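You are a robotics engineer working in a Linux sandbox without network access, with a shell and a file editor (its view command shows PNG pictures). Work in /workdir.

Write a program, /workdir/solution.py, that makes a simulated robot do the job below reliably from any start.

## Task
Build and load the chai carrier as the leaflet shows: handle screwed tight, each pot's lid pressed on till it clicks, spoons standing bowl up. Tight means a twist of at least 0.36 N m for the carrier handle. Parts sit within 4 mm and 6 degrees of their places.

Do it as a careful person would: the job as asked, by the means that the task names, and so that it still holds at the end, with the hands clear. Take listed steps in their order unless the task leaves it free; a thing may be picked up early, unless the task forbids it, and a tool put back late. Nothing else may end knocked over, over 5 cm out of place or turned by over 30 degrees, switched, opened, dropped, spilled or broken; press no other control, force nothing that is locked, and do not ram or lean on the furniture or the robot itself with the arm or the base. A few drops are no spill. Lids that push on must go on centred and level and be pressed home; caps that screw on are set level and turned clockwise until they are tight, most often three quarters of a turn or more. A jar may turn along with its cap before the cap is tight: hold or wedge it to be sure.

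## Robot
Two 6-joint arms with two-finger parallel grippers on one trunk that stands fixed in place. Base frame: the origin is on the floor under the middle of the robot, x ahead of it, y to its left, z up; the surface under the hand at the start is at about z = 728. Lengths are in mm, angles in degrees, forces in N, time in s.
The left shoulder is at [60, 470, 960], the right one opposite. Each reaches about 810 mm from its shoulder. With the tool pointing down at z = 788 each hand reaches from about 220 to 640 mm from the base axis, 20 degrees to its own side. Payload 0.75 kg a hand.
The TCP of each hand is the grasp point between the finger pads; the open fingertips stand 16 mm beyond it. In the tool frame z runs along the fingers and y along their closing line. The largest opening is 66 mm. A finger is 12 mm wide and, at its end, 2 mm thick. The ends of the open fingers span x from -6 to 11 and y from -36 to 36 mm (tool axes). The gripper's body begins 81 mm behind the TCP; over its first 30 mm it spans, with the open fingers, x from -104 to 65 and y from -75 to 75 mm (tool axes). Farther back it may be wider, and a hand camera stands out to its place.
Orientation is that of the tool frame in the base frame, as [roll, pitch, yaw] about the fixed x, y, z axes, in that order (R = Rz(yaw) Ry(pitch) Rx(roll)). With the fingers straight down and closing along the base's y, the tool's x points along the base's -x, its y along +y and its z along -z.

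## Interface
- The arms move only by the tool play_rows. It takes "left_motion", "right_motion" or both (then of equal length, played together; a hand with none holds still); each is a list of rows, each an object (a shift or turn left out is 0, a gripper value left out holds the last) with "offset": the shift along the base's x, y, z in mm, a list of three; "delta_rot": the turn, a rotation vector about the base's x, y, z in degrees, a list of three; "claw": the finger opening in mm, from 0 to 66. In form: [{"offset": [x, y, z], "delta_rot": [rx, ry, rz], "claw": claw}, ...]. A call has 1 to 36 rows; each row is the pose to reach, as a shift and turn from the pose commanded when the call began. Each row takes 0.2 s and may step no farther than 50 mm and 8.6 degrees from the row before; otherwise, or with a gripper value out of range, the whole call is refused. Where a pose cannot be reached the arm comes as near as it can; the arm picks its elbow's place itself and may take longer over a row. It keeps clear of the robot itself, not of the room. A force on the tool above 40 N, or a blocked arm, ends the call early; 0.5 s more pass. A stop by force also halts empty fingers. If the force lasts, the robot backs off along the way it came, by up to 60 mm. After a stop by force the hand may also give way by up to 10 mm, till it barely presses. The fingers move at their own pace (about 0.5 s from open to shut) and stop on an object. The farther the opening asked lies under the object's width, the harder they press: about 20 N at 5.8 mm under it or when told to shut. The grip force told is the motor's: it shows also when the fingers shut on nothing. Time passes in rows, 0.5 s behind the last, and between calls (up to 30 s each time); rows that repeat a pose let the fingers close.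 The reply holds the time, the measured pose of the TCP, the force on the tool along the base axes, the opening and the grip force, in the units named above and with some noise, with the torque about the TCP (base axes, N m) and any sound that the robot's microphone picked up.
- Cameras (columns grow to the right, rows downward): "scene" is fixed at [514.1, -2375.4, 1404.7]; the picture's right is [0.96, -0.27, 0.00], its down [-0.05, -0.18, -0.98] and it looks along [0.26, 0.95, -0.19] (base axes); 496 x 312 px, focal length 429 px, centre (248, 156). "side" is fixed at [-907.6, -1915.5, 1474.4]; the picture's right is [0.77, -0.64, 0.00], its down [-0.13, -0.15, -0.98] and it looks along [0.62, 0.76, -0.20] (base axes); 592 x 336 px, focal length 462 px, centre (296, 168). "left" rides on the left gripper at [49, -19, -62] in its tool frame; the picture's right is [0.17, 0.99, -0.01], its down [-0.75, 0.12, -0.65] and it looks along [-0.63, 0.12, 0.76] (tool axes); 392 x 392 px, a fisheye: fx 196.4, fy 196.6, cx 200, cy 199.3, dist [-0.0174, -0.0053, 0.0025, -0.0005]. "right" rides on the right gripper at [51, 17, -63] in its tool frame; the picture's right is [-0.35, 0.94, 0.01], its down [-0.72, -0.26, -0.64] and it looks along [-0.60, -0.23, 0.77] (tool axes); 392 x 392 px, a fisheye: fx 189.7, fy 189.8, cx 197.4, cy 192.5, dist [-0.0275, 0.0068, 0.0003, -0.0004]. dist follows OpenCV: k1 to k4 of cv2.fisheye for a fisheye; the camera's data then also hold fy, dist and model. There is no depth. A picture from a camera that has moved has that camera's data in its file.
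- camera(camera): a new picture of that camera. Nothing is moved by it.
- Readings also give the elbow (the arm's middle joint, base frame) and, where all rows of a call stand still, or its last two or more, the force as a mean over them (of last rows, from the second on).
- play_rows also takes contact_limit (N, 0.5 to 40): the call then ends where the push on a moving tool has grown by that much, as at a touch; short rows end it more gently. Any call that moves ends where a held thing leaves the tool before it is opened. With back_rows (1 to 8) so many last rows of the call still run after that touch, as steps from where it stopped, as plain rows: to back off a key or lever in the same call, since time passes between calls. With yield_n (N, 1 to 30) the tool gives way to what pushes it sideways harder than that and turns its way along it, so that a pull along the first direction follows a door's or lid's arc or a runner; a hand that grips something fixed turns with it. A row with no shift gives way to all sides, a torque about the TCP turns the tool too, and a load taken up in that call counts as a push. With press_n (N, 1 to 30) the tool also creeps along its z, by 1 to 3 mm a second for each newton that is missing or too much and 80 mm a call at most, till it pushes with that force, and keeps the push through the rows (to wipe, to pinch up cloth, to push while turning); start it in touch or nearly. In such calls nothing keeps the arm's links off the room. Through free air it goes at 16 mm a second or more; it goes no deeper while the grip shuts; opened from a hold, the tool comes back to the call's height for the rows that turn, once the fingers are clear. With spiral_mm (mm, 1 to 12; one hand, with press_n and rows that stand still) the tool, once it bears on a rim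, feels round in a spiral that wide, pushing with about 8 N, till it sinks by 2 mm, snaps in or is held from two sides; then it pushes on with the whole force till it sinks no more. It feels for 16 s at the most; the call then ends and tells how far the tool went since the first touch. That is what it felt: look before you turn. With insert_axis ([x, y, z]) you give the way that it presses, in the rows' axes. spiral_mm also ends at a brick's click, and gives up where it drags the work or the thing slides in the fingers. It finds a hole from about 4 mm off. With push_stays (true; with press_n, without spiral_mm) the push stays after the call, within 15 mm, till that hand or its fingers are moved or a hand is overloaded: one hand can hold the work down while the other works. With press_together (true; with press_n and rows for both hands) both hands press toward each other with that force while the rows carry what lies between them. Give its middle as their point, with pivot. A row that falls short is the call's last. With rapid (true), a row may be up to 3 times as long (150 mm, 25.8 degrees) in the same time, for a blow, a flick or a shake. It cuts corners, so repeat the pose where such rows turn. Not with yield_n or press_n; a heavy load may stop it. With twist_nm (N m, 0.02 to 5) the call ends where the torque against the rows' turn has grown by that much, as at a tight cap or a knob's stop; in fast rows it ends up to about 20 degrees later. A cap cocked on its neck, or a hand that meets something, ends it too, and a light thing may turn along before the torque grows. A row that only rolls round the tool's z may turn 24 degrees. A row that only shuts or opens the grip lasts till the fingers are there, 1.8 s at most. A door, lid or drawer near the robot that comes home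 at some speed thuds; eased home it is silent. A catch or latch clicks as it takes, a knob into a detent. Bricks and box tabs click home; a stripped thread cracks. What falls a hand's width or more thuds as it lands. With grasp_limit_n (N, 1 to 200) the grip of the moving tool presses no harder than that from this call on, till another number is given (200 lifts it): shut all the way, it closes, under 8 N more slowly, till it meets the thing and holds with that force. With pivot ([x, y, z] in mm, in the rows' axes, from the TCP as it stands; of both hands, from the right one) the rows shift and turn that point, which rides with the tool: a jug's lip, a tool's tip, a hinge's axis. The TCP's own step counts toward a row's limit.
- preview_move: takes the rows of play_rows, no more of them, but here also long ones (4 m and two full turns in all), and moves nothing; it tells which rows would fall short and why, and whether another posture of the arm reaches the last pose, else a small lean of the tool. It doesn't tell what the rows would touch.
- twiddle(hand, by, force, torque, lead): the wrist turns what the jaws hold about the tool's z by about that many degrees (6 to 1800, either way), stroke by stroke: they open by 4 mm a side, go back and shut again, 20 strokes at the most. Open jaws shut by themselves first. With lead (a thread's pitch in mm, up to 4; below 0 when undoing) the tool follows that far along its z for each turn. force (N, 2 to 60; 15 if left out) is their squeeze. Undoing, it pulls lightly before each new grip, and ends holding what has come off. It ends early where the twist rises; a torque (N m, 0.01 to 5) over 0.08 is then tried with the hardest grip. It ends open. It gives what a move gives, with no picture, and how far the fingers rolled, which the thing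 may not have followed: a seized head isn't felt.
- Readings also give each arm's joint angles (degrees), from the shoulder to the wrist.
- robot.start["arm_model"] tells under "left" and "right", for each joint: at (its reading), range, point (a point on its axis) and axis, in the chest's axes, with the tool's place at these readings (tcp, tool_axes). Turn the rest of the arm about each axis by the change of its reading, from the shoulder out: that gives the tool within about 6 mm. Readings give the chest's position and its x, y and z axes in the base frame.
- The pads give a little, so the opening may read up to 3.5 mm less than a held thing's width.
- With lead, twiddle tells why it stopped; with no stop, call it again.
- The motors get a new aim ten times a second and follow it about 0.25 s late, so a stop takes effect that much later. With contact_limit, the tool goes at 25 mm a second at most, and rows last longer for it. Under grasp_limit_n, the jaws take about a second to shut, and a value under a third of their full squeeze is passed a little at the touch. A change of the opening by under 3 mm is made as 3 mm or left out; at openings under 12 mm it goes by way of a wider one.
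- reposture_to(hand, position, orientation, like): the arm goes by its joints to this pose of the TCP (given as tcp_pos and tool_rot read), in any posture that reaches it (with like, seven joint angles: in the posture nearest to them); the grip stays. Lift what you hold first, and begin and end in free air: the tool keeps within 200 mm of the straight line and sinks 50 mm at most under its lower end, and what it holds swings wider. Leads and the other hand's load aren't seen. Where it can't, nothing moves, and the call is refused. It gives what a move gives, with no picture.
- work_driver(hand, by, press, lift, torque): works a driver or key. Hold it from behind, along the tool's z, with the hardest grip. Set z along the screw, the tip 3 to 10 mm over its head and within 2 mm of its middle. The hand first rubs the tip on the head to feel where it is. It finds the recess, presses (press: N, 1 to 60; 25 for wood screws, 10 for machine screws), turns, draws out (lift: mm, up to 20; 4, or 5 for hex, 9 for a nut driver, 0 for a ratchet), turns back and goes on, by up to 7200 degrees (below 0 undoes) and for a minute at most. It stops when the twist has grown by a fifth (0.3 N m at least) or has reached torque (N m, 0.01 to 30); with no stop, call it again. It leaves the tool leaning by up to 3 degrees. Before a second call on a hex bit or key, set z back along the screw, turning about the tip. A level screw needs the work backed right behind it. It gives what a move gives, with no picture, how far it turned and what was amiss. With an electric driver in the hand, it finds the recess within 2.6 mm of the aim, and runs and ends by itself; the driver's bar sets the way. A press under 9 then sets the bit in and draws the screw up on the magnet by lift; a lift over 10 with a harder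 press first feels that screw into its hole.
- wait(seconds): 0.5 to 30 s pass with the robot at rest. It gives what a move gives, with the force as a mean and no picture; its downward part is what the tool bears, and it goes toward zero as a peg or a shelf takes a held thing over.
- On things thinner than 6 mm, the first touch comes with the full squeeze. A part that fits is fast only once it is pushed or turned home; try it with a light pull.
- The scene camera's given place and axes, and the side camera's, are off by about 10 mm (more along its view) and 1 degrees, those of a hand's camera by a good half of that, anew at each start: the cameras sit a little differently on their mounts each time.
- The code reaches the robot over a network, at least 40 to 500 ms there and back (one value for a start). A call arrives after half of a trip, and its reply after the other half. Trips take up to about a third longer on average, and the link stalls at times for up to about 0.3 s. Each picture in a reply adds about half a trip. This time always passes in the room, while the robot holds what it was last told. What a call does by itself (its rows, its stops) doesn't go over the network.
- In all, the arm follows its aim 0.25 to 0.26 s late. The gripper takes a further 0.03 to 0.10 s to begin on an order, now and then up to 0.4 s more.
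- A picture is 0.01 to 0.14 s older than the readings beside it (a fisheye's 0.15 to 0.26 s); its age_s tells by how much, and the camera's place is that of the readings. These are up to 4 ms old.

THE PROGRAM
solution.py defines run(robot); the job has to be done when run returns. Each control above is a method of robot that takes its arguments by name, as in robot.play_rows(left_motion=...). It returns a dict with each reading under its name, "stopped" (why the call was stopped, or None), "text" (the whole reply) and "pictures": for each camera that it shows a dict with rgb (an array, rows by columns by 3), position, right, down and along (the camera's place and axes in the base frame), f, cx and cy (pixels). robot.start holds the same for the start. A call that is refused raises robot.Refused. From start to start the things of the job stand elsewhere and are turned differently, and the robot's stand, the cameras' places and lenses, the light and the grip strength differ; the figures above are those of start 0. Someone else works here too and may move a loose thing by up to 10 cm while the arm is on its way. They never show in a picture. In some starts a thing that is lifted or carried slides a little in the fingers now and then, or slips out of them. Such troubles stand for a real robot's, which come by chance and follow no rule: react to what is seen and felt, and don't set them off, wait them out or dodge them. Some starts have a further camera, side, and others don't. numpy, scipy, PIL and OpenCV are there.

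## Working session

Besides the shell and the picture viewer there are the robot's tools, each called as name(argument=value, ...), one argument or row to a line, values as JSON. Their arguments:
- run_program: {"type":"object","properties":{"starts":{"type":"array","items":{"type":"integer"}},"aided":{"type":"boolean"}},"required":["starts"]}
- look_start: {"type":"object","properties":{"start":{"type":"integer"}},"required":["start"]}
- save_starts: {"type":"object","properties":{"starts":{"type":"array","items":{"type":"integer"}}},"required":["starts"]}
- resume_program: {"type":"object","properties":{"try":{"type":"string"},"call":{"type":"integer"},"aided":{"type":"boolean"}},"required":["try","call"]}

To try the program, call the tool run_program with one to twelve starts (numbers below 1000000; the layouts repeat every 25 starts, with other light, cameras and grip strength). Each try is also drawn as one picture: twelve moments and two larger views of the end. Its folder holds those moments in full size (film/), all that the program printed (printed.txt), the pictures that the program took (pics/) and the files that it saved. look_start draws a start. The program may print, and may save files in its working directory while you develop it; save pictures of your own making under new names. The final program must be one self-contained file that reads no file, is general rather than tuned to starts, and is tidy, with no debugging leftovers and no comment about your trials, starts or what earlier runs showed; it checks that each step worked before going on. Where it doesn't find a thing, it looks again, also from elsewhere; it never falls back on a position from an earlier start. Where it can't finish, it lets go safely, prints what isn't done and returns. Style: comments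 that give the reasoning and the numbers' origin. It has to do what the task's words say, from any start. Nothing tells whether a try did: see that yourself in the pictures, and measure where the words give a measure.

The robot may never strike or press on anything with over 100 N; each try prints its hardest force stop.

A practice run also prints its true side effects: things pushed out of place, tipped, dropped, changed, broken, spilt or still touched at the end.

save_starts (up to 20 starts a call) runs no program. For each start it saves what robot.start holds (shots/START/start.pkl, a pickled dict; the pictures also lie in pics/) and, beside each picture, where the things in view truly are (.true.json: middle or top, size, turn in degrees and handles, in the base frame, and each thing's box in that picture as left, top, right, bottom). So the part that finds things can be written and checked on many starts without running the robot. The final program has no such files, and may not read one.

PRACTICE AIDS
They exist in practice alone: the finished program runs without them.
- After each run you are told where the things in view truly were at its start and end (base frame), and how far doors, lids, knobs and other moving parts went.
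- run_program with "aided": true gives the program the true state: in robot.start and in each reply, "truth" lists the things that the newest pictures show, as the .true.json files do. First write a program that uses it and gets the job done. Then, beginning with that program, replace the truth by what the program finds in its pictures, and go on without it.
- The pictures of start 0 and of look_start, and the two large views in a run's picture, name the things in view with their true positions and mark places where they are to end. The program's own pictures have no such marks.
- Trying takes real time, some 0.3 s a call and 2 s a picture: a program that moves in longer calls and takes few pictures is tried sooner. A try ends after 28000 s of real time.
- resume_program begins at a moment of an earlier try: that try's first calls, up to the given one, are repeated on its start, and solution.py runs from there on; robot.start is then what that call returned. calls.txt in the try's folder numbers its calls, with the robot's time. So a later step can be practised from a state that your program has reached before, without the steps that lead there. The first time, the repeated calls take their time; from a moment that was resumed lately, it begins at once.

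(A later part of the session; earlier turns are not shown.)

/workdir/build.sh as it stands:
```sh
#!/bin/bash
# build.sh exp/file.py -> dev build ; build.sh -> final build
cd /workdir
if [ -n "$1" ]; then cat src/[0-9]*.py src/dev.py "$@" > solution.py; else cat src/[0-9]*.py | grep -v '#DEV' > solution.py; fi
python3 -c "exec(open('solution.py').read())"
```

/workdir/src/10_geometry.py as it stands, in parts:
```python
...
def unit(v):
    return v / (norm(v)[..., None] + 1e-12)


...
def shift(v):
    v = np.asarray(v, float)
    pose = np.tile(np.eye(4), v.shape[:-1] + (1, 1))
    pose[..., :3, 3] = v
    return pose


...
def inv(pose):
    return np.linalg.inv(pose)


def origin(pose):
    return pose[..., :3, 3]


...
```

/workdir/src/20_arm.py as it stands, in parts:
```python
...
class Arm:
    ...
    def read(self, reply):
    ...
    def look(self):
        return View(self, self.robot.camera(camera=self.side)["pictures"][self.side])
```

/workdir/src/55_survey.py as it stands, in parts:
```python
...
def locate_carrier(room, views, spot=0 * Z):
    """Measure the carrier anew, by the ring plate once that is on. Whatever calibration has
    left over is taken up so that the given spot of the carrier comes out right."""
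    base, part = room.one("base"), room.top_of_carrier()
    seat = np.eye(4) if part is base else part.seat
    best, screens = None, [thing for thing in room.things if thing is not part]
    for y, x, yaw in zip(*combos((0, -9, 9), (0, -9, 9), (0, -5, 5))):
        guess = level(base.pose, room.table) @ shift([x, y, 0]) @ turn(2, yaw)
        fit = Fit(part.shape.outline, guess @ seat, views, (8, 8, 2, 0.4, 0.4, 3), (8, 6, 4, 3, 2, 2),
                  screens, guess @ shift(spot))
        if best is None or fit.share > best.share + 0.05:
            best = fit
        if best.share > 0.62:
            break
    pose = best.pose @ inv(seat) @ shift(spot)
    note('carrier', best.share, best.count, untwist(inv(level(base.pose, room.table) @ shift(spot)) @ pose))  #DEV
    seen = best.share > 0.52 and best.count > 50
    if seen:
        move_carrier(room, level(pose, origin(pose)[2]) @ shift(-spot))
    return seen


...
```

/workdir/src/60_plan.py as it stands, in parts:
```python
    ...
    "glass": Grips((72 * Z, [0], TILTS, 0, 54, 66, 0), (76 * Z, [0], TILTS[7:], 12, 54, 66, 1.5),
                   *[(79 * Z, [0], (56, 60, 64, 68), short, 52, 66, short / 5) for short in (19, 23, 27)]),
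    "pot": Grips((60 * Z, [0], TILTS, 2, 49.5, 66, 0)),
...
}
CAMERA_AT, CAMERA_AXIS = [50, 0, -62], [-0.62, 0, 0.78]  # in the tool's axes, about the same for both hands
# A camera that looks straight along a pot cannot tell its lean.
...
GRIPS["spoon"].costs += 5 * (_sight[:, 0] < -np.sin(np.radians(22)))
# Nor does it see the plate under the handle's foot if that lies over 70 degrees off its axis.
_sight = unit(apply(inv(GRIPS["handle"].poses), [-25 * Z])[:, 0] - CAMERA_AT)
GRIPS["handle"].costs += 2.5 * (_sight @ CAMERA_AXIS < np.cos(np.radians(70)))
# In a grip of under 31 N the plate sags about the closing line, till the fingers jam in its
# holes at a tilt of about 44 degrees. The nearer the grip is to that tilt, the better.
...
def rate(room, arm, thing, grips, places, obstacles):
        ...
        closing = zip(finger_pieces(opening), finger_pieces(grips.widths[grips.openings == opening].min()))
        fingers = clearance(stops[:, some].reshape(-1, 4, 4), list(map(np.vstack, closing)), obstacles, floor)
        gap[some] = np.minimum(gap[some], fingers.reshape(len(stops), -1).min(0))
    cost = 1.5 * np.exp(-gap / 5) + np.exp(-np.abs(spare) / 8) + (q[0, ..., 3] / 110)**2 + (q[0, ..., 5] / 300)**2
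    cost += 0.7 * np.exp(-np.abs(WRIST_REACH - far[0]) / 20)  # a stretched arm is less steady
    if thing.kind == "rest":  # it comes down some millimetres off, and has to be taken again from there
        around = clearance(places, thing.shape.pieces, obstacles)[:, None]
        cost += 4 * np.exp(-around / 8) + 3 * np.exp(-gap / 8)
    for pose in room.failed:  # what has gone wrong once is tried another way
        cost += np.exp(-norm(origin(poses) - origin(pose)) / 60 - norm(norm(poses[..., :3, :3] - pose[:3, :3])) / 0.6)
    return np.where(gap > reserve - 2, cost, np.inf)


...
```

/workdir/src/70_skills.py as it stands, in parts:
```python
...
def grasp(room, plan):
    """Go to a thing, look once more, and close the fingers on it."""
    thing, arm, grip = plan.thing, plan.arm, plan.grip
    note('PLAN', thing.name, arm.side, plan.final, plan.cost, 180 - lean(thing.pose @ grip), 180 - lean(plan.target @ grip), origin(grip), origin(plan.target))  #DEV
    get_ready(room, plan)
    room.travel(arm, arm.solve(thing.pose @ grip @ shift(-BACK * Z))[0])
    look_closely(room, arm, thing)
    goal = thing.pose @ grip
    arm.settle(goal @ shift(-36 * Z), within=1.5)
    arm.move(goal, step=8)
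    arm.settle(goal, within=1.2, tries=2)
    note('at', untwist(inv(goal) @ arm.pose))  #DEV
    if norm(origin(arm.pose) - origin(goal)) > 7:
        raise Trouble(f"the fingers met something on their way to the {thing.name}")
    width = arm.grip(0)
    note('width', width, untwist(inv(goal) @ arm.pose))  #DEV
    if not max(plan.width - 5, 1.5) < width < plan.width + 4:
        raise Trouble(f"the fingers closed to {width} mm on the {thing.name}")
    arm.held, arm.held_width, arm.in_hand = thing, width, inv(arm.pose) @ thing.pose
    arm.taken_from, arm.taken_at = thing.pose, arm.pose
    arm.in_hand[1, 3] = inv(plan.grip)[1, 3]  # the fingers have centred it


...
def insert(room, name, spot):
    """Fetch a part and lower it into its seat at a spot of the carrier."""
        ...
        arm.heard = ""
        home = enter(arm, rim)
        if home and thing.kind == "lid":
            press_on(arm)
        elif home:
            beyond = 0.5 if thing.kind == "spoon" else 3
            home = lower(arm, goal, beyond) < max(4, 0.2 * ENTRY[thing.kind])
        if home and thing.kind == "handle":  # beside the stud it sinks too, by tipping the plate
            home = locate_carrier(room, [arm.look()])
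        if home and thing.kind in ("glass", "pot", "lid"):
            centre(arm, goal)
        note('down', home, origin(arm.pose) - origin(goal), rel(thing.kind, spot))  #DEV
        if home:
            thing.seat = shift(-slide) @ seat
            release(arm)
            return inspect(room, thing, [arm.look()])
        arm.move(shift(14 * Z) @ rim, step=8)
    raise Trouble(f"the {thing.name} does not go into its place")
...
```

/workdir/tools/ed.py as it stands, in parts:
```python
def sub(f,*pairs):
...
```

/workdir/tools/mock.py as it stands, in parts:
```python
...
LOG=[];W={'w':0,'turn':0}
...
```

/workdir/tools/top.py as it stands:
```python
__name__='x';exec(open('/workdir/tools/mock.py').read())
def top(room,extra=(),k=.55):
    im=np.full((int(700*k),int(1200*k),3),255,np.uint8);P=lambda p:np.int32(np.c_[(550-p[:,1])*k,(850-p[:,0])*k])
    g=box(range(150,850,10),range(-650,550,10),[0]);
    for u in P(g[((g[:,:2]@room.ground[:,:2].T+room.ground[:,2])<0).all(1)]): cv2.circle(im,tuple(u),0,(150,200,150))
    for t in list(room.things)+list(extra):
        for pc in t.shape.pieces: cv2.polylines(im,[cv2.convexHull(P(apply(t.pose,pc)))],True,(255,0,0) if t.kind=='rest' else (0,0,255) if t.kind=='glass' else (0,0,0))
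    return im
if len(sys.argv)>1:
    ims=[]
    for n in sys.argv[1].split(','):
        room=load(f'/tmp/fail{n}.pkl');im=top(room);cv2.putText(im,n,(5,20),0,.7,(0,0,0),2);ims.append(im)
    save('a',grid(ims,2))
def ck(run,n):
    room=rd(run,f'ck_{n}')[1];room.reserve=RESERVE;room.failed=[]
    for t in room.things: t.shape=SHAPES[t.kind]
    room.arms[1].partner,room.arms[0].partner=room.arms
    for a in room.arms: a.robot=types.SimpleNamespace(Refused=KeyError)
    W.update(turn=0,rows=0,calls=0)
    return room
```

View /workdir/view/a.png

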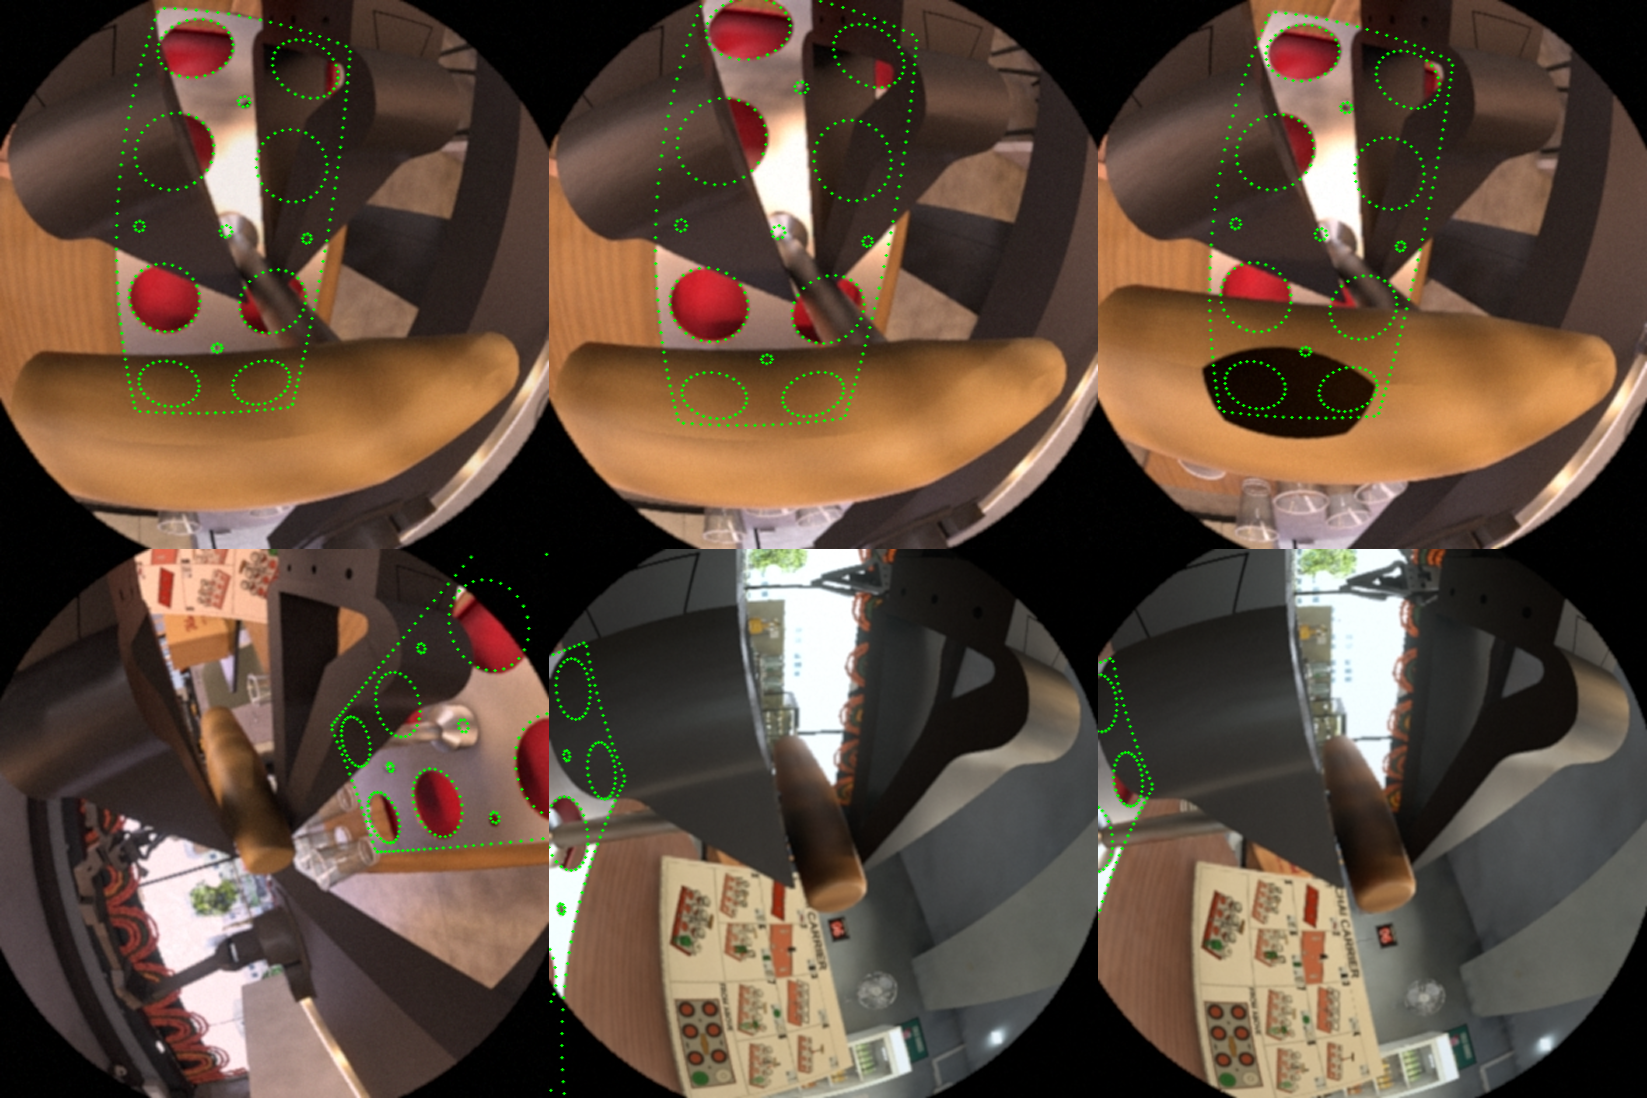

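```bash
cd /workdir/tools; cat > e.py <<'E'
from ed import *
sub('60_plan.py',
('# Nor does it see the plate under','# In a grip of under 31 N'),'',
'CAMERA_AT, CAMERA_AXIS = [50, 0, -62], [-0.62, 0, 0.78]  #','CAMERA_AT = [50, 0, -62]  #',
'''    for pose in room.failed:  # what''','''    if thing.kind == "handle":  # the plate has to show under its foot, and the picture ends 59 degrees out
        sight = unit(origin(inv(grips.poses @ arm.mount) @ shift(-25 * Z)))
        cost += np.clip((np.degrees(np.arccos(sight[:, 2])) - 59) / 8, 0, 1.5)
    for pose in room.failed:  # what''',
'''(56, 60, 64, 68), short, 52, 66, short / 5)''','''(56, 60, 64, 68), short, 53, 66, short / 5)''')
sub('70_skills.py','''            home = locate_carrier(room, [arm.look()])
''','''            thing.pose = arm.pose @ arm.in_hand
            home = locate_carrier(room, [arm.look()])
''','width < plan.width + 4:','width < plan.width + 5:','max(plan.width - 5, 1.5)','max(plan.width - 5.5, 1.5)')
sub('55_survey.py','seen = best.share > 0.52 and best.count > 50','seen = best.share > 0.52 and best.count > (35 if best.share > 0.8 else 50)')
E
python3 e.py; cat > x.py <<'E'
import sys;sys.argv=sys.argv[:1]
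exec(open('top.py').read())
for d in sorted(glob.glob('/workdir/runs/04[6789]*')):
    run=d.split('/')[-1]
    try: room=ck(run,3)
    except Exception: continue
    LOG.clear()
    try: insert(room,'handle',46*Z)
    except Trouble as e: print(e)
    old=[l for l in open(d+'/printed.txt') if 'PLAN handle' in l][0].split('handle')[1].split('[')[0]
    print(run,old,[(l[2][0],l[3],*np.round(l[4:7],1),l[7][2].round()) for l in LOG if l[0]=='PLAN'],flush=True)
E
python3 x.py | sed 's/np.float64//g;s/[()]//g'
```

```text
046_start0  right True 3.42 27.93 63.0  ['r', True, 3.4, 27.9, 63.0, 81.0]
046_start151  right True 5.41 14.07 76.0  ['r', True, 6.8, 15.5, 90.0, 131.0]
046_start152  right True 4.69 44.69 56.0  ['r', True, 4.7, 44.7, 56.0, 74.0]
046_start153  right True 0.5 13.16 14.0  ['r', True, 0.5, 13.2, 14.0, 136.0]
046_start154  right True 3.49 35.5 56.0  ['r', True, 3.5, 35.5, 56.0, 66.0]
046_start170  right True 3.58 39.58 56.0  ['r', True, 3.6, 39.6, 56.0, 94.0]
047_start156  right True 4.11 28.76 63.0  ['r', True, 4.1, 28.8, 63.0, 64.0]
047_start157  right True 4.63 43.49 56.0  ['r', True, 4.6, 43.5, 56.0, 96.0]
047_start159  right True 5.03 7.46 84.0  ['r', True, 5.0, 7.5, 84.0, 85.0]
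047_start161  right True 3.7 21.67 70.0  ['r', True, 3.8, 21.7, 70.0, 68.0]
047_start162  right True 4.72 14.43 77.0  ['r', True, 4.8, 14.4, 77.0, 67.0]
047_start63  right True 5.27 16.02 76.0  ['r', True, 5.3, 16.0, 76.0, 133.0]
048_start159  right True 5.06 6.51 84.0  ['r', True, 5.1, 6.5, 84.0, 85.0]
048_start164  right True 6.01 42.14 76.0  ['r', True, 6.0, 42.1, 76.0, 133.0]
048_start165  right True 2.95 35.81 56.0  ['r', True, 3.0, 35.8, 56.0, 70.0]
048_start166  right True 8.08 14.52 77.0  ['r', True, 6.5, 14.5, 77.0, 91.0]
048_start167  right True 6.71 19.78 84.0  ['r', True, 8.2, 19.8, 84.0, 74.0]
048_start168  right True 3.11 35.12 56.0  ['r', True, 3.1, 35.1, 56.0, 66.0]
048_start169  right True 3.69 33.96 56.0  ['r', True, 3.7, 34.0, 56.0, 66.0]
048_start63  right True 5.2 16.45 76.0  ['r', True, 5.2, 16.5, 76.0, 133.0]
049_start166  right True 7.97 14.87 77.0  ['r', True, 6.3, 14.9, 77.0, 91.0]
049_start167  right True 6.73 20.71 84.0  ['r', True, 8.2, 20.7, 84.0, 74.0]
049_start171  right True 3.93 29.05 63.0  ['r', True, 3.9, 29.1, 63.0, 69.0]
049_start172  right True 4.41 22.8 70.0  ['r', True, 4.4, 22.8, 70.0, 75.0]
049_start174  right True 5.63 20.5 84.0  ['r', True, 7.4, 12.3, 90.0, 131.0]
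049_start177  right True 4.66 42.83 56.0  ['r', True, 4.7, 42.8, 56.0, 74.0]
049_start188  right True 5.38 18.17 76.0  ['r', True, 8.0, 18.2, 76.0, 133.0]
049_start193  right True 3.4 34.82 56.0  ['r', True, 3.4, 34.8, 56.0, 66.0]
```

```bash
cd /workdir; ./build.sh exp/full.py; df -h . | tail -1; du -sh runs
```

```text
/dev/vda        252G  8.6G   73G  11% /
6.3G	runs
```

run_program(
  starts=[175,176,178,179,180,181,182,183,184,185,186,187],
  aided=true,
)

```text
start 175: the program ran to its end; ended at 1683 s after 949 calls; force stops 0; side effects: none; picture: runs/050_start175/film.png
truly, at the start (base frame, mm): carrier base middle [554.0, 19.0, 748.0], turned -101.0 degrees; spacer sleeve middle [410.0, -347.0, 737.0], turned -123.0 degrees; ring plate middle [339.0, 1.0, 737.0], turned 92.0 degrees; cutting glass middle [497.0, -400.0, 762.0], turned -138.0 degrees; cutting glass middle [292.0, 387.0, 762.0], turned -138.0 degrees; cutting glass middle [403.0, 269.0, 762.0], turned 19.0 degrees; cutting glass middle [507.0, 334.0, 762.0], turned -68.0 degrees; cutting glass middle [764.0, 327.0, 762.0], turned -46.0 degrees; cutting glass middle [758.0, -216.0, 762.0], turned 13.0 degrees; white sugar pot middle [330.0, 253.0, 755.0], turned 76.0 degrees; green fennel pot middle [559.0, 260.0, 755.0], turned -41.0 degrees; stirring spoon middle [315.0, -263.0, 786.0], turned 116.0 degrees; stirring spoon middle [301.0, -306.0, 786.0], turned 159.0 degrees; carrier handle middle [530.0, -258.0, 732.0], turned 180.0 degrees; white pot lid middle [653.0, -245.0, 733.0], turned -159.0 degrees; green pot lid middle [425.0, -264.0, 733.0], turned -17.0 degrees
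truly, at the end (base frame, mm): carrier base middle [540.0, 8.0, 748.0], turned -103.0 degrees; spacer sleeve middle [540.0, 8.0, 742.0], turned 101.0 degrees; ring plate middle [540.0, 7.0, 760.0], turned -102.0 degrees; cutting glass middle [568.0, -49.0, 767.0], turned 44.0 degrees; cutting glass middle [510.0, 64.0, 767.0], turned 31.0 degrees; cutting glass middle [491.0, -32.0, 767.0], turned -31.0 degrees; cutting glass middle [589.0, 48.0, 767.0], turned 107.0 degrees; cutting glass middle [607.0, 125.0, 767.0], turned -158.0 degrees; cutting glass middle [528.0, 140.0, 767.0], turned 144.0 degrees; white sugar pot middle [551.0, -127.0, 760.0], turned -166.0 degrees; green fennel pot middle [471.0, -110.0, 760.0], turned -147.0 degrees; stirring spoon middle [600.0, -4.0, 785.0], turned -86.0 degrees; stirring spoon middle [485.0, 15.0, 785.0], turned 153.0 degrees; carrier handle middle [540.0, 8.0, 832.0], turned -174.0 degrees; white pot lid middle [551.0, -127.0, 799.0], turned -82.0 degrees; green pot lid middle [471.0, -110.0, 799.0], turned -18.0 degrees

start 176: the program ran to its end; ended at 1492 s after 874 calls; force stops 0; side effects: none; picture: runs/050_start176/film.png
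truly, at the start (base frame, mm): carrier base middle [566.0, -40.0, 757.0], turned -84.0 degrees; spacer sleeve middle [516.0, -291.0, 746.0], turned -34.0 degrees; ring plate middle [379.0, -43.0, 746.0], turned 92.0 degrees; cutting glass middle [344.0, 206.0, 771.0], turned -131.0 degrees; cutting glass middle [715.0, -369.0, 771.0], turned -26.0 degrees; cutting glass middle [532.0, 194.0, 771.0], turned 2.0 degrees; cutting glass middle [480.0, 296.0, 771.0], turned -136.0 degrees; cutting glass middle [419.0, -254.0, 771.0], turned -137.0 degrees; cutting glass middle [610.0, 317.0, 771.0], turned 9.0 degrees; white sugar pot middle [645.0, 257.0, 764.0], turned -180.0 degrees; green fennel pot middle [300.0, 313.0, 764.0], turned -36.0 degrees; stirring spoon middle [345.0, -321.0, 795.0], turned -37.0 degrees; stirring spoon middle [352.0, -362.0, 795.0], turned -47.0 degrees; carrier handle middle [347.0, -403.0, 740.0], turned 73.0 degrees; white pot lid middle [477.0, -378.0, 742.0], turned -88.0 degrees; green pot lid middle [654.0, -319.0, 742.0], turned 172.0 degrees
truly, at the end (base frame, mm): carrier base middle [562.0, -43.0, 757.0], turned -88.0 degrees; spacer sleeve middle [562.0, -44.0, 750.0], turned -129.0 degrees; ring plate middle [562.0, -42.0, 769.0], turned 93.0 degrees; cutting glass middle [520.0, 4.0, 776.0], turned 71.0 degrees; cutting glass middle [604.0, -90.0, 776.0], turned 108.0 degrees; cutting glass middle [600.0, 9.0, 776.0], turned -125.0 degrees; cutting glass middle [596.0, 87.0, 776.0], turned -172.0 degrees; cutting glass middle [525.0, -94.0, 776.0], turned 65.0 degrees; cutting glass middle [516.0, 83.0, 776.0], turned -8.0 degrees; white sugar pot middle [607.0, -169.0, 769.0], turned -166.0 degrees; green fennel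 pot middle [527.0, -173.0, 769.0], turned 18.0 degrees; stirring spoon middle [507.0, -43.0, 794.0], turned -28.0 degrees; stirring spoon middle [623.0, -40.0, 794.0], turned -58.0 degrees; carrier handle middle [562.0, -43.0, 841.0], turned -147.0 degrees; white pot lid middle [607.0, -169.0, 808.0], turned -62.0 degrees; green pot lid middle [527.0, -173.0, 808.0], turned -161.0 degrees

start 178: the program ran to its end; ended at 1511 s after 879 calls; force stops 0; side effects: none; picture: runs/050_start178/film.png
truly, at the start (base frame, mm): carrier base middle [553.0, 61.0, 746.0], turned -95.0 degrees; spacer sleeve middle [363.0, -213.0, 735.0], turned 31.0 degrees; ring plate middle [371.0, 29.0, 736.0], turned 88.0 degrees; cutting glass middle [533.0, -258.0, 761.0], turned 163.0 degrees; cutting glass middle [350.0, 363.0, 761.0], turned 156.0 degrees; cutting glass middle [490.0, 310.0, 761.0], turned 127.0 degrees; cutting glass middle [326.0, 268.0, 761.0], turned 10.0 degrees; cutting glass middle [694.0, 359.0, 761.0], turned 107.0 degrees; cutting glass middle [571.0, 382.0, 761.0], turned 102.0 degrees; white sugar pot middle [420.0, 380.0, 753.0], turned 6.0 degrees; green fennel pot middle [425.0, -199.0, 753.0], turned 153.0 degrees; stirring spoon middle [297.0, -239.0, 784.0], turned 24.0 degrees; stirring spoon middle [314.0, -282.0, 784.0], turned -60.0 degrees; carrier handle middle [276.0, -210.0, 795.0], turned -129.0 degrees; white pot lid middle [646.0, -297.0, 732.0], turned -79.0 degrees; green pot lid middle [410.0, -313.0, 732.0], turned -75.0 degrees
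truly, at the end (base frame, mm): carrier base middle [537.0, 53.0, 746.0], turned -92.0 degrees; ring plate middle [537.0, 54.0, 759.0], turned 88.0 degrees; cutting glass middle [573.0, 0.0, 766.0], turned 141.0 degrees; cutting glass middle [498.0, 105.0, 766.0], turned -25.0 degrees; cutting glass middle [577.0, 102.0, 766.0], turned -54.0 degrees; cutting glass middle [495.0, 5.0, 766.0], turned -21.0 degrees; cutting glass middle [500.0, 182.0, 766.0], turned 165.0 degrees; cutting glass middle [581.0, 179.0, 766.0], turned 50.0 degrees; white sugar pot middle [571.0, -75.0, 758.0], turned 132.0 degrees; green fennel pot middle [491.0, -72.0, 758.0], turned 153.0 degrees; stirring spoon middle [481.0, 59.0, 783.0], turned -6.0 degrees; stirring spoon middle [593.0, 55.0, 783.0], turned -65.0 degrees; carrier handle middle [537.0, 53.0, 831.0], turned -132.0 degrees; white pot lid middle [571.0, -75.0, 798.0], turned -34.0 degrees; green pot lid middle [491.0, -72.0, 798.0], turned -52.0 degrees; blue tiffin tin middle [417.0, -446.0, 742.0], turned -9.0 degrees

start 179: the program ran to its end; ended at 1663 s after 907 calls; force stops 0; side effects: none; picture: runs/050_start179/film.png
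truly, at the start (base frame, mm): carrier base middle [549.0, 4.0, 750.0], turned -84.0 degrees; spacer sleeve middle [379.0, -414.0, 739.0], turned 108.0 degrees; ring plate middle [374.0, -25.0, 740.0], turned 94.0 degrees; cutting glass middle [310.0, 218.0, 765.0], turned 112.0 degrees; cutting glass middle [306.0, 310.0, 765.0], turned 30.0 degrees; cutting glass middle [427.0, 202.0, 765.0], turned -88.0 degrees; cutting glass middle [590.0, -419.0, 765.0], turned 87.0 degrees; cutting glass middle [517.0, 236.0, 765.0], turned -32.0 degrees; cutting glass middle [553.0, -243.0, 765.0], turned -115.0 degrees; white sugar pot middle [613.0, 281.0, 757.0], turned 114.0 degrees; green fennel pot middle [444.0, 312.0, 757.0], turned 149.0 degrees; stirring spoon middle [355.0, -292.0, 788.0], turned -81.0 degrees; stirring spoon middle [367.0, -337.0, 788.0], turned -166.0 degrees; carrier handle middle [484.0, -330.0, 734.0], turned 3.0 degrees; white pot lid middle [758.0, -325.0, 736.0], turned -3.0 degrees; green pot lid middle [582.0, -311.0, 736.0], turned 127.0 degrees
truly, at the end (base frame, mm): carrier base middle [547.0, 9.0, 750.0], turned -84.0 degrees; spacer sleeve middle [547.0, 10.0, 744.0], turned 69.0 degrees; ring plate middle [547.0, 9.0, 762.0], turned 97.0 degrees; cutting glass middle [501.0, 53.0, 770.0], turned 0.0 degrees; cutting glass middle [491.0, 129.0, 770.0], turned 156.0 degrees; cutting glass middle [580.0, 63.0, 770.0], turned -1.0 degrees; cutting glass middle [591.0, -37.0, 770.0], turned -96.0 degrees; cutting glass middle [572.0, 143.0, 770.0], turned -65.0 degrees; cutting glass middle [513.0, -44.0, 770.0], turned 142.0 degrees; white sugar pot middle [601.0, -114.0, 762.0], turned 140.0 degrees; green fennel pot middle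 [522.0, -122.0, 762.0], turned 75.0 degrees; stirring spoon middle [602.0, 17.0, 787.0], turned 136.0 degrees; stirring spoon middle [491.0, 4.0, 787.0], turned -153.0 degrees; carrier handle middle [547.0, 9.0, 835.0], turned 112.0 degrees; white pot lid middle [601.0, -114.0, 802.0], turned 112.0 degrees; green pot lid middle [522.0, -122.0, 802.0], turned 152.0 degrees

start 180: the program ran to its end; ended at 1571 s after 827 calls; force stops 0; side effects: none; picture: runs/050_start180/film.png
truly, at the start (base frame, mm): carrier base middle [562.0, -30.0, 750.0], turned -91.0 degrees; spacer sleeve middle [351.0, -373.0, 738.0], turned -162.0 degrees; ring plate middle [388.0, 1.0, 739.0], turned 87.0 degrees; cutting glass middle [364.0, 251.0, 764.0], turned 30.0 degrees; cutting glass middle [347.0, 321.0, 764.0], turned 129.0 degrees; cutting glass middle [514.0, 223.0, 764.0], turned 77.0 degrees; cutting glass middle [590.0, 327.0, 764.0], turned 93.0 degrees; cutting glass middle [663.0, 202.0, 764.0], turned 100.0 degrees; cutting glass middle [692.0, 293.0, 764.0], turned 152.0 degrees; white sugar pot middle [597.0, -357.0, 756.0], turned -89.0 degrees; green fennel pot middle [563.0, -275.0, 756.0], turned 31.0 degrees; stirring spoon middle [354.0, -277.0, 788.0], turned -79.0 degrees; stirring spoon middle [363.0, -320.0, 788.0], turned -158.0 degrees; carrier handle middle [296.0, -219.0, 733.0], turned -56.0 degrees; white pot lid middle [437.0, -236.0, 735.0], turned 85.0 degrees; green pot lid middle [464.0, -390.0, 735.0], turned 142.0 degrees
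truly, at the end (base frame, mm): carrier base middle [559.0, -15.0, 750.0], turned -87.0 degrees; ring plate middle [560.0, -14.0, 762.0], turned 93.0 degrees; cutting glass middle [595.0, 39.0, 769.0], turned -179.0 degrees; cutting glass middle [516.0, 34.0, 769.0], turned -18.0 degrees; cutting glass middle [523.0, -65.0, 769.0], turned 50.0 degrees; cutting glass middle [593.0, 116.0, 769.0], turned 56.0 degrees; cutting glass middle [601.0, -62.0, 769.0], turned -117.0 degrees; cutting glass middle [511.0, 112.0, 769.0], turned 26.0 degrees; white sugar pot middle [606.0, -140.0, 761.0], turned -17.0 degrees; green fennel pot middle [525.0, -143.0, 761.0], turned 123.0 degrees; stirring spoon middle [619.0, -13.0, 787.0], turned 123.0 degrees; stirring spoon middle [504.0, -17.0, 787.0], turned -180.0 degrees; carrier handle middle [559.0, -15.0, 834.0], turned 75.0 degrees; white pot lid middle [606.0, -140.0, 801.0], turned 138.0 degrees; green pot lid middle [525.0, -143.0, 801.0], turned -175.0 degrees; blue tiffin tin middle [402.0, -477.0, 745.0], turned -23.0 degrees

start 181: the program ran to its end; ended at 1516 s after 937 calls; force stops 0; side effects: none; picture: runs/050_start181/film.png
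truly, at the start (base frame, mm): carrier base middle [534.0, 23.0, 763.0], turned -91.0 degrees; spacer sleeve middle [570.0, -303.0, 751.0], turned 20.0 degrees; ring plate middle [352.0, -33.0, 752.0], turned 92.0 degrees; cutting glass middle [355.0, 219.0, 777.0], turned 100.0 degrees; cutting glass middle [300.0, 337.0, 777.0], turned 108.0 degrees; cutting glass middle [575.0, -244.0, 777.0], turned 4.0 degrees; cutting glass middle [665.0, -202.0, 777.0], turned -12.0 degrees; cutting glass middle [560.0, 243.0, 777.0], turned -129.0 degrees; cutting glass middle [708.0, 330.0, 777.0], turned 93.0 degrees; white sugar pot middle [383.0, 303.0, 769.0], turned 140.0 degrees; green fennel pot middle [471.0, 231.0, 769.0], turned 98.0 degrees; stirring spoon middle [336.0, -296.0, 801.0], turned -107.0 degrees; stirring spoon middle [342.0, -339.0, 801.0], turned -63.0 degrees; carrier handle middle [458.0, -346.0, 746.0], turned 11.0 degrees; white pot lid middle [747.0, -351.0, 748.0], turned -95.0 degrees; green pot lid middle [389.0, -396.0, 748.0], turned -39.0 degrees
truly, at the end (base frame, mm): carrier base middle [516.0, 9.0, 763.0], turned -90.0 degrees; ring plate middle [516.0, 8.0, 775.0], turned 90.0 degrees; cutting glass middle [556.0, 60.0, 782.0], turned -110.0 degrees; cutting glass middle [556.0, 135.0, 782.0], turned 81.0 degrees; cutting glass middle [554.0, -43.0, 782.0], turned 34.0 degrees; cutting glass middle [475.0, -40.0, 782.0], turned -11.0 degrees; cutting glass middle [477.0, 60.0, 782.0], turned 151.0 degrees; cutting glass middle [476.0, 136.0, 782.0], turned -17.0 degrees; white sugar pot middle [554.0, -120.0, 774.0], turned 41.0 degrees; green fennel pot middle [476.0, -120.0, 774.0], turned -141.0 degrees; stirring spoon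 middle [455.0, 5.0, 799.0], turned -159.0 degrees; stirring spoon middle [572.0, 8.0, 800.0], turned -58.0 degrees; carrier handle middle [516.0, 9.0, 847.0], turned 175.0 degrees; white pot lid middle [554.0, -120.0, 814.0], turned 35.0 degrees; green pot lid middle [476.0, -120.0, 814.0], turned -1.0 degrees; spoon block middle [334.0, -288.0, 752.0], turned -81.0 degrees

start 182: the program ran to its end; ended at 1845 s after 1081 calls; force stops 0; side effects: none; picture: runs/050_start182/film.png
truly, at the start (base frame, mm): carrier base middle [487.0, -118.0, 749.0], turned 81.0 degrees; spacer sleeve middle [605.0, -402.0, 738.0], turned 57.0 degrees; ring plate middle [312.0, -82.0, 738.0], turned -98.0 degrees; cutting glass middle [351.0, 141.0, 764.0], turned 4.0 degrees; cutting glass middle [378.0, -374.0, 764.0], turned 82.0 degrees; cutting glass middle [499.0, -447.0, 764.0], turned 84.0 degrees; cutting glass middle [413.0, 241.0, 764.0], turned -100.0 degrees; cutting glass middle [543.0, 149.0, 764.0], turned 52.0 degrees; cutting glass middle [681.0, 184.0, 764.0], turned 146.0 degrees; white sugar pot middle [473.0, 122.0, 756.0], turned -45.0 degrees; green fennel pot middle [343.0, 247.0, 756.0], turned -45.0 degrees; stirring spoon middle [239.0, -358.0, 787.0], turned -112.0 degrees; stirring spoon middle [222.0, -399.0, 787.0], turned -112.0 degrees; carrier handle middle [272.0, -380.0, 736.0], turned -12.0 degrees; white pot lid middle [211.0, -500.0, 734.0], turned 10.0 degrees; green pot lid middle [467.0, -326.0, 734.0], turned -156.0 degrees
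truly, at the end (base frame, mm): carrier base middle [471.0, -110.0, 749.0], turned 81.0 degrees; spacer sleeve middle [471.0, -110.0, 743.0], turned 106.0 degrees; ring plate middle [471.0, -110.0, 761.0], turned 81.0 degrees; cutting glass middle [519.0, -68.0, 769.0], turned -174.0 degrees; cutting glass middle [424.0, -152.0, 769.0], turned -107.0 degrees; cutting glass middle [502.0, -166.0, 769.0], turned -15.0 degrees; cutting glass middle [531.0, 9.0, 769.0], turned -142.0 degrees; cutting glass middle [441.0, -54.0, 769.0], turned -6.0 degrees; cutting glass middle [455.0, 24.0, 769.0], turned 10.0 degrees; white sugar pot middle [489.0, -243.0, 761.0], turned 101.0 degrees; green fennel pot middle [409.0, -230.0, 761.0], turned 26.0 degrees; stirring spoon middle [239.0, -358.0, 787.0], turned -112.0 degrees; stirring spoon middle [222.0, -398.0, 787.0], turned -112.0 degrees; carrier handle middle [471.0, -110.0, 833.0], turned -149.0 degrees; white pot lid middle [489.0, -243.0, 800.0], turned -49.0 degrees; green pot lid middle [409.0, -230.0, 800.0], turned -135.0 degrees

start 183: the program ran to its end; ended at 1057 s after 540 calls; force stops 0; side effects: none; picture: runs/050_start183/film.png
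truly, at the start (base frame, mm): carrier base middle [542.0, -37.0, 759.0], turned -89.0 degrees; spacer sleeve middle [473.0, -444.0, 748.0], turned 101.0 degrees; ring plate middle [361.0, -62.0, 748.0], turned 95.0 degrees; cutting glass middle [313.0, 165.0, 774.0], turned -13.0 degrees; cutting glass middle [267.0, 259.0, 774.0], turned -5.0 degrees; cutting glass middle [554.0, -288.0, 774.0], turned 44.0 degrees; cutting glass middle [463.0, 277.0, 774.0], turned 158.0 degrees; cutting glass middle [501.0, 184.0, 774.0], turned -85.0 degrees; cutting glass middle [643.0, 249.0, 774.0], turned 49.0 degrees; white sugar pot middle [692.0, -409.0, 766.0], turned 62.0 degrees; green fennel pot middle [379.0, 191.0, 766.0], turned 130.0 degrees; stirring spoon middle [375.0, -401.0, 797.0], turned -73.0 degrees; stirring spoon middle [388.0, -443.0, 797.0], turned -73.0 degrees; carrier handle middle [453.0, -337.0, 744.0], turned -39.0 degrees; white pot lid middle [593.0, -368.0, 744.0], turned 10.0 degrees; green pot lid middle [710.0, -317.0, 744.0], turned -84.0 degrees
truly, at the end (base frame, mm): carrier base middle [538.0, -45.0, 759.0], turned -92.0 degrees; spacer sleeve middle [537.0, -45.0, 753.0], turned -45.0 degrees; ring plate middle [538.0, -46.0, 775.0], turned -92.0 degrees; cutting glass middle [313.0, 165.0, 774.0], turned -13.0 degrees; cutting glass middle [267.0, 259.0, 774.0], turned -5.0 degrees; cutting glass middle [554.0, -288.0, 774.0], turned 44.0 degrees; cutting glass middle [463.0, 277.0, 774.0], turned 158.0 degrees; cutting glass middle [501.0, 184.0, 774.0], turned -85.0 degrees; cutting glass middle [643.0, 249.0, 774.0], turned 49.0 degrees; white sugar pot middle [692.0, -409.0, 766.0], turned 62.0 degrees; green fennel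 pot middle [379.0, 191.0, 766.0], turned 130.0 degrees; stirring spoon middle [375.0, -401.0, 797.0], turned -73.0 degrees; stirring spoon middle [388.0, -443.0, 797.0], turned -73.0 degrees; carrier handle middle [618.0, -7.0, 760.0], turned 158.0 degrees; white pot lid middle [593.0, -368.0, 744.0], turned 10.0 degrees; green pot lid middle [710.0, -317.0, 744.0], turned -84.0 degrees

start 184: the program ran to its end; ended at 1692 s after 989 calls; force stops 0; side effects: none; picture: runs/050_start184/film.png
truly, at the start (base frame, mm): carrier base middle [550.0, -30.0, 751.0], turned -94.0 degrees; spacer sleeve middle [406.0, -405.0, 740.0], turned -26.0 degrees; ring plate middle [360.0, 3.0, 740.0], turned 98.0 degrees; cutting glass middle [688.0, -280.0, 766.0], turned -16.0 degrees; cutting glass middle [341.0, 313.0, 766.0], turned 90.0 degrees; cutting glass middle [420.0, 250.0, 766.0], turned -4.0 degrees; cutting glass middle [435.0, 325.0, 766.0], turned 7.0 degrees; cutting glass middle [535.0, -276.0, 766.0], turned -39.0 degrees; cutting glass middle [518.0, 289.0, 766.0], turned 143.0 degrees; white sugar pot middle [322.0, 228.0, 758.0], turned -159.0 degrees; green fennel pot middle [550.0, 219.0, 758.0], turned -176.0 degrees; stirring spoon middle [299.0, -287.0, 789.0], turned -179.0 degrees; stirring spoon middle [324.0, -320.0, 789.0], turned 131.0 degrees; carrier handle middle [315.0, -440.0, 735.0], turned -116.0 degrees; white pot lid middle [444.0, -359.0, 736.0], turned 38.0 degrees; green pot lid middle [406.0, -216.0, 736.0], turned 100.0 degrees
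truly, at the end (base frame, mm): carrier base middle [535.0, -23.0, 751.0], turned -90.0 degrees; spacer sleeve middle [536.0, -23.0, 745.0], turned 164.0 degrees; ring plate middle [535.0, -22.0, 763.0], turned 89.0 degrees; cutting glass middle [574.0, -74.0, 771.0], turned 73.0 degrees; cutting glass middle [496.0, 106.0, 771.0], turned 19.0 degrees; cutting glass middle [573.0, 26.0, 771.0], turned 166.0 degrees; cutting glass middle [576.0, 105.0, 771.0], turned -32.0 degrees; cutting glass middle [493.0, -73.0, 771.0], turned -129.0 degrees; cutting glass middle [498.0, 26.0, 771.0], turned 8.0 degrees; white sugar pot middle [573.0, -151.0, 763.0], turned -14.0 degrees; green fennel pot middle [492.0, -151.0, 763.0], turned -161.0 degrees; stirring spoon middle [475.0, -24.0, 788.0], turned -178.0 degrees; stirring spoon middle [590.0, -26.0, 788.0], turned 130.0 degrees; carrier handle middle [535.0, -23.0, 835.0], turned -171.0 degrees; white pot lid middle [573.0, -151.0, 802.0], turned 66.0 degrees; green pot lid middle [492.0, -151.0, 802.0], turned 86.0 degrees

start 185: the program ran to its end; ended at 1564 s after 859 calls; force stops 0; side effects: none; picture: runs/050_start185/film.png
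truly, at the start (base frame, mm): carrier base middle [538.0, 106.0, 758.0], turned -79.0 degrees; spacer sleeve middle [479.0, -290.0, 747.0], turned -127.0 degrees; ring plate middle [350.0, 88.0, 747.0], turned -76.0 degrees; cutting glass middle [305.0, 299.0, 772.0], turned -41.0 degrees; cutting glass middle [585.0, -160.0, 772.0], turned 18.0 degrees; cutting glass middle [224.0, 388.0, 772.0], turned 0.0 degrees; cutting glass middle [393.0, 355.0, 772.0], turned 146.0 degrees; cutting glass middle [548.0, 398.0, 772.0], turned 7.0 degrees; cutting glass middle [614.0, 505.0, 772.0], turned -144.0 degrees; white sugar pot middle [418.0, 458.0, 765.0], turned -132.0 degrees; green fennel pot middle [428.0, -318.0, 765.0], turned -53.0 degrees; stirring spoon middle [398.0, -167.0, 796.0], turned -104.0 degrees; stirring spoon middle [404.0, -208.0, 796.0], turned -5.0 degrees; carrier handle middle [450.0, -222.0, 742.0], turned 136.0 degrees; white pot lid middle [685.0, -229.0, 743.0], turned 57.0 degrees; green pot lid middle [570.0, -250.0, 743.0], turned 86.0 degrees
truly, at the end (base frame, mm): carrier base middle [526.0, 94.0, 758.0], turned -85.0 degrees; spacer sleeve middle [525.0, 94.0, 752.0], turned -51.0 degrees; ring plate middle [525.0, 95.0, 770.0], turned 95.0 degrees; cutting glass middle [488.0, 42.0, 777.0], turned -127.0 degrees; cutting glass middle [568.0, 47.0, 777.0], turned 102.0 degrees; cutting glass middle [553.0, 226.0, 777.0], turned -65.0 degrees; cutting glass middle [560.0, 149.0, 777.0], turned -89.0 degrees; cutting glass middle [480.0, 140.0, 777.0], turned 92.0 degrees; cutting glass middle [473.0, 219.0, 777.0], turned 171.0 degrees; white sugar pot middle [575.0, -28.0, 770.0], turned -87.0 degrees; green fennel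 pot middle [496.0, -35.0, 770.0], turned 51.0 degrees; stirring spoon middle [580.0, 98.0, 795.0], turned 163.0 degrees; stirring spoon middle [469.0, 93.0, 795.0], turned 29.0 degrees; carrier handle middle [526.0, 94.0, 842.0], turned -176.0 degrees; white pot lid middle [575.0, -28.0, 809.0], turned 125.0 degrees; green pot lid middle [496.0, -35.0, 809.0], turned 116.0 degrees

start 186: the program ran to its end; ended at 1421 s after 872 calls; force stops 0; side effects: none; picture: runs/050_start186/film.png
truly, at the start (base frame, mm): carrier base middle [561.0, 24.0, 762.0], turned -92.0 degrees; spacer sleeve middle [465.0, -287.0, 751.0], turned 77.0 degrees; ring plate middle [384.0, 39.0, 752.0], turned 85.0 degrees; cutting glass middle [512.0, 280.0, 777.0], turned -39.0 degrees; cutting glass middle [525.0, -236.0, 777.0], turned -79.0 degrees; cutting glass middle [456.0, -198.0, 777.0], turned 89.0 degrees; cutting glass middle [498.0, 367.0, 777.0], turned -174.0 degrees; cutting glass middle [617.0, 256.0, 777.0], turned 100.0 degrees; cutting glass middle [356.0, 370.0, 777.0], turned -121.0 degrees; white sugar pot middle [690.0, 334.0, 769.0], turned -16.0 degrees; green fennel pot middle [360.0, 263.0, 769.0], turned -153.0 degrees; stirring spoon middle [350.0, -304.0, 800.0], turned -55.0 degrees; stirring spoon middle [335.0, -345.0, 800.0], turned -36.0 degrees; carrier handle middle [315.0, -246.0, 746.0], turned 138.0 degrees; white pot lid middle [546.0, -310.0, 748.0], turned 3.0 degrees; green pot lid middle [654.0, -292.0, 748.0], turned -13.0 degrees
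truly, at the end (base frame, mm): carrier base middle [556.0, 23.0, 762.0], turned -90.0 degrees; spacer sleeve middle [556.0, 24.0, 756.0], turned 28.0 degrees; ring plate middle [556.0, 24.0, 774.0], turned 90.0 degrees; cutting glass middle [514.0, 74.0, 782.0], turned -143.0 degrees; cutting glass middle [595.0, -24.0, 782.0], turned -100.0 degrees; cutting glass middle [516.0, -26.0, 782.0], turned -147.0 degrees; cutting glass middle [594.0, 151.0, 782.0], turned 136.0 degrees; cutting glass middle [596.0, 73.0, 782.0], turned -30.0 degrees; cutting glass middle [515.0, 152.0, 782.0], turned -63.0 degrees; white sugar pot middle [598.0, -105.0, 774.0], turned -72.0 degrees; green fennel pot middle [517.0, -106.0, 774.0], turned -102.0 degrees; stirring spoon middle [496.0, 20.0, 799.0], turned -163.0 degrees; stirring spoon middle [612.0, 27.0, 799.0], turned -74.0 degrees; carrier handle middle [556.0, 23.0, 847.0], turned -1.0 degrees; white pot lid middle [598.0, -105.0, 814.0], turned 35.0 degrees; green pot lid middle [517.0, -106.0, 814.0], turned 39.0 degrees

start 187: the program ran to its end; ended at 1477 s after 868 calls; force stops 0; side effects: none; picture: runs/050_start187/film.png
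truly, at the start (base frame, mm): carrier base middle [555.0, 8.0, 757.0], turned -80.0 degrees; spacer sleeve middle [431.0, -396.0, 746.0], turned -127.0 degrees; ring plate middle [360.0, -7.0, 746.0], turned 99.0 degrees; cutting glass middle [330.0, 217.0, 772.0], turned 150.0 degrees; cutting glass middle [357.0, 328.0, 772.0], turned 14.0 degrees; cutting glass middle [434.0, 241.0, 772.0], turned -159.0 degrees; cutting glass middle [250.0, 322.0, 772.0], turned -171.0 degrees; cutting glass middle [472.0, 321.0, 772.0], turned 152.0 degrees; cutting glass middle [557.0, 275.0, 772.0], turned -164.0 degrees; white sugar pot middle [362.0, -448.0, 764.0], turned 66.0 degrees; green fennel pot middle [443.0, -285.0, 764.0], turned -156.0 degrees; stirring spoon middle [359.0, -290.0, 795.0], turned -71.0 degrees; stirring spoon middle [373.0, -332.0, 795.0], turned -87.0 degrees; carrier handle middle [545.0, -282.0, 741.0], turned 121.0 degrees; white pot lid middle [624.0, -203.0, 742.0], turned 176.0 degrees; green pot lid middle [584.0, -362.0, 742.0], turned -99.0 degrees
truly, at the end (base frame, mm): carrier base middle [537.0, 12.0, 757.0], turned -82.0 degrees; spacer sleeve middle [537.0, 11.0, 751.0], turned 71.0 degrees; ring plate middle [536.0, 12.0, 769.0], turned 98.0 degrees; cutting glass middle [584.0, -31.0, 777.0], turned -172.0 degrees; cutting glass middle [557.0, 145.0, 777.0], turned -7.0 degrees; cutting glass middle [505.0, -43.0, 777.0], turned 149.0 degrees; cutting glass middle [477.0, 132.0, 777.0], turned 118.0 degrees; cutting glass middle [489.0, 55.0, 777.0], turned -28.0 degrees; cutting glass middle [569.0, 67.0, 777.0], turned 37.0 degrees; white sugar pot middle [594.0, -109.0, 769.0], turned 54.0 degrees; green fennel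 pot middle [516.0, -121.0, 769.0], turned -178.0 degrees; stirring spoon middle [476.0, 2.0, 794.0], turned 21.0 degrees; stirring spoon middle [591.0, 24.0, 794.0], turned -66.0 degrees; carrier handle middle [537.0, 12.0, 841.0], turned -164.0 degrees; white pot lid middle [594.0, -109.0, 808.0], turned 150.0 degrees; green pot lid middle [516.0, -121.0, 808.0], turned -27.0 degrees
```

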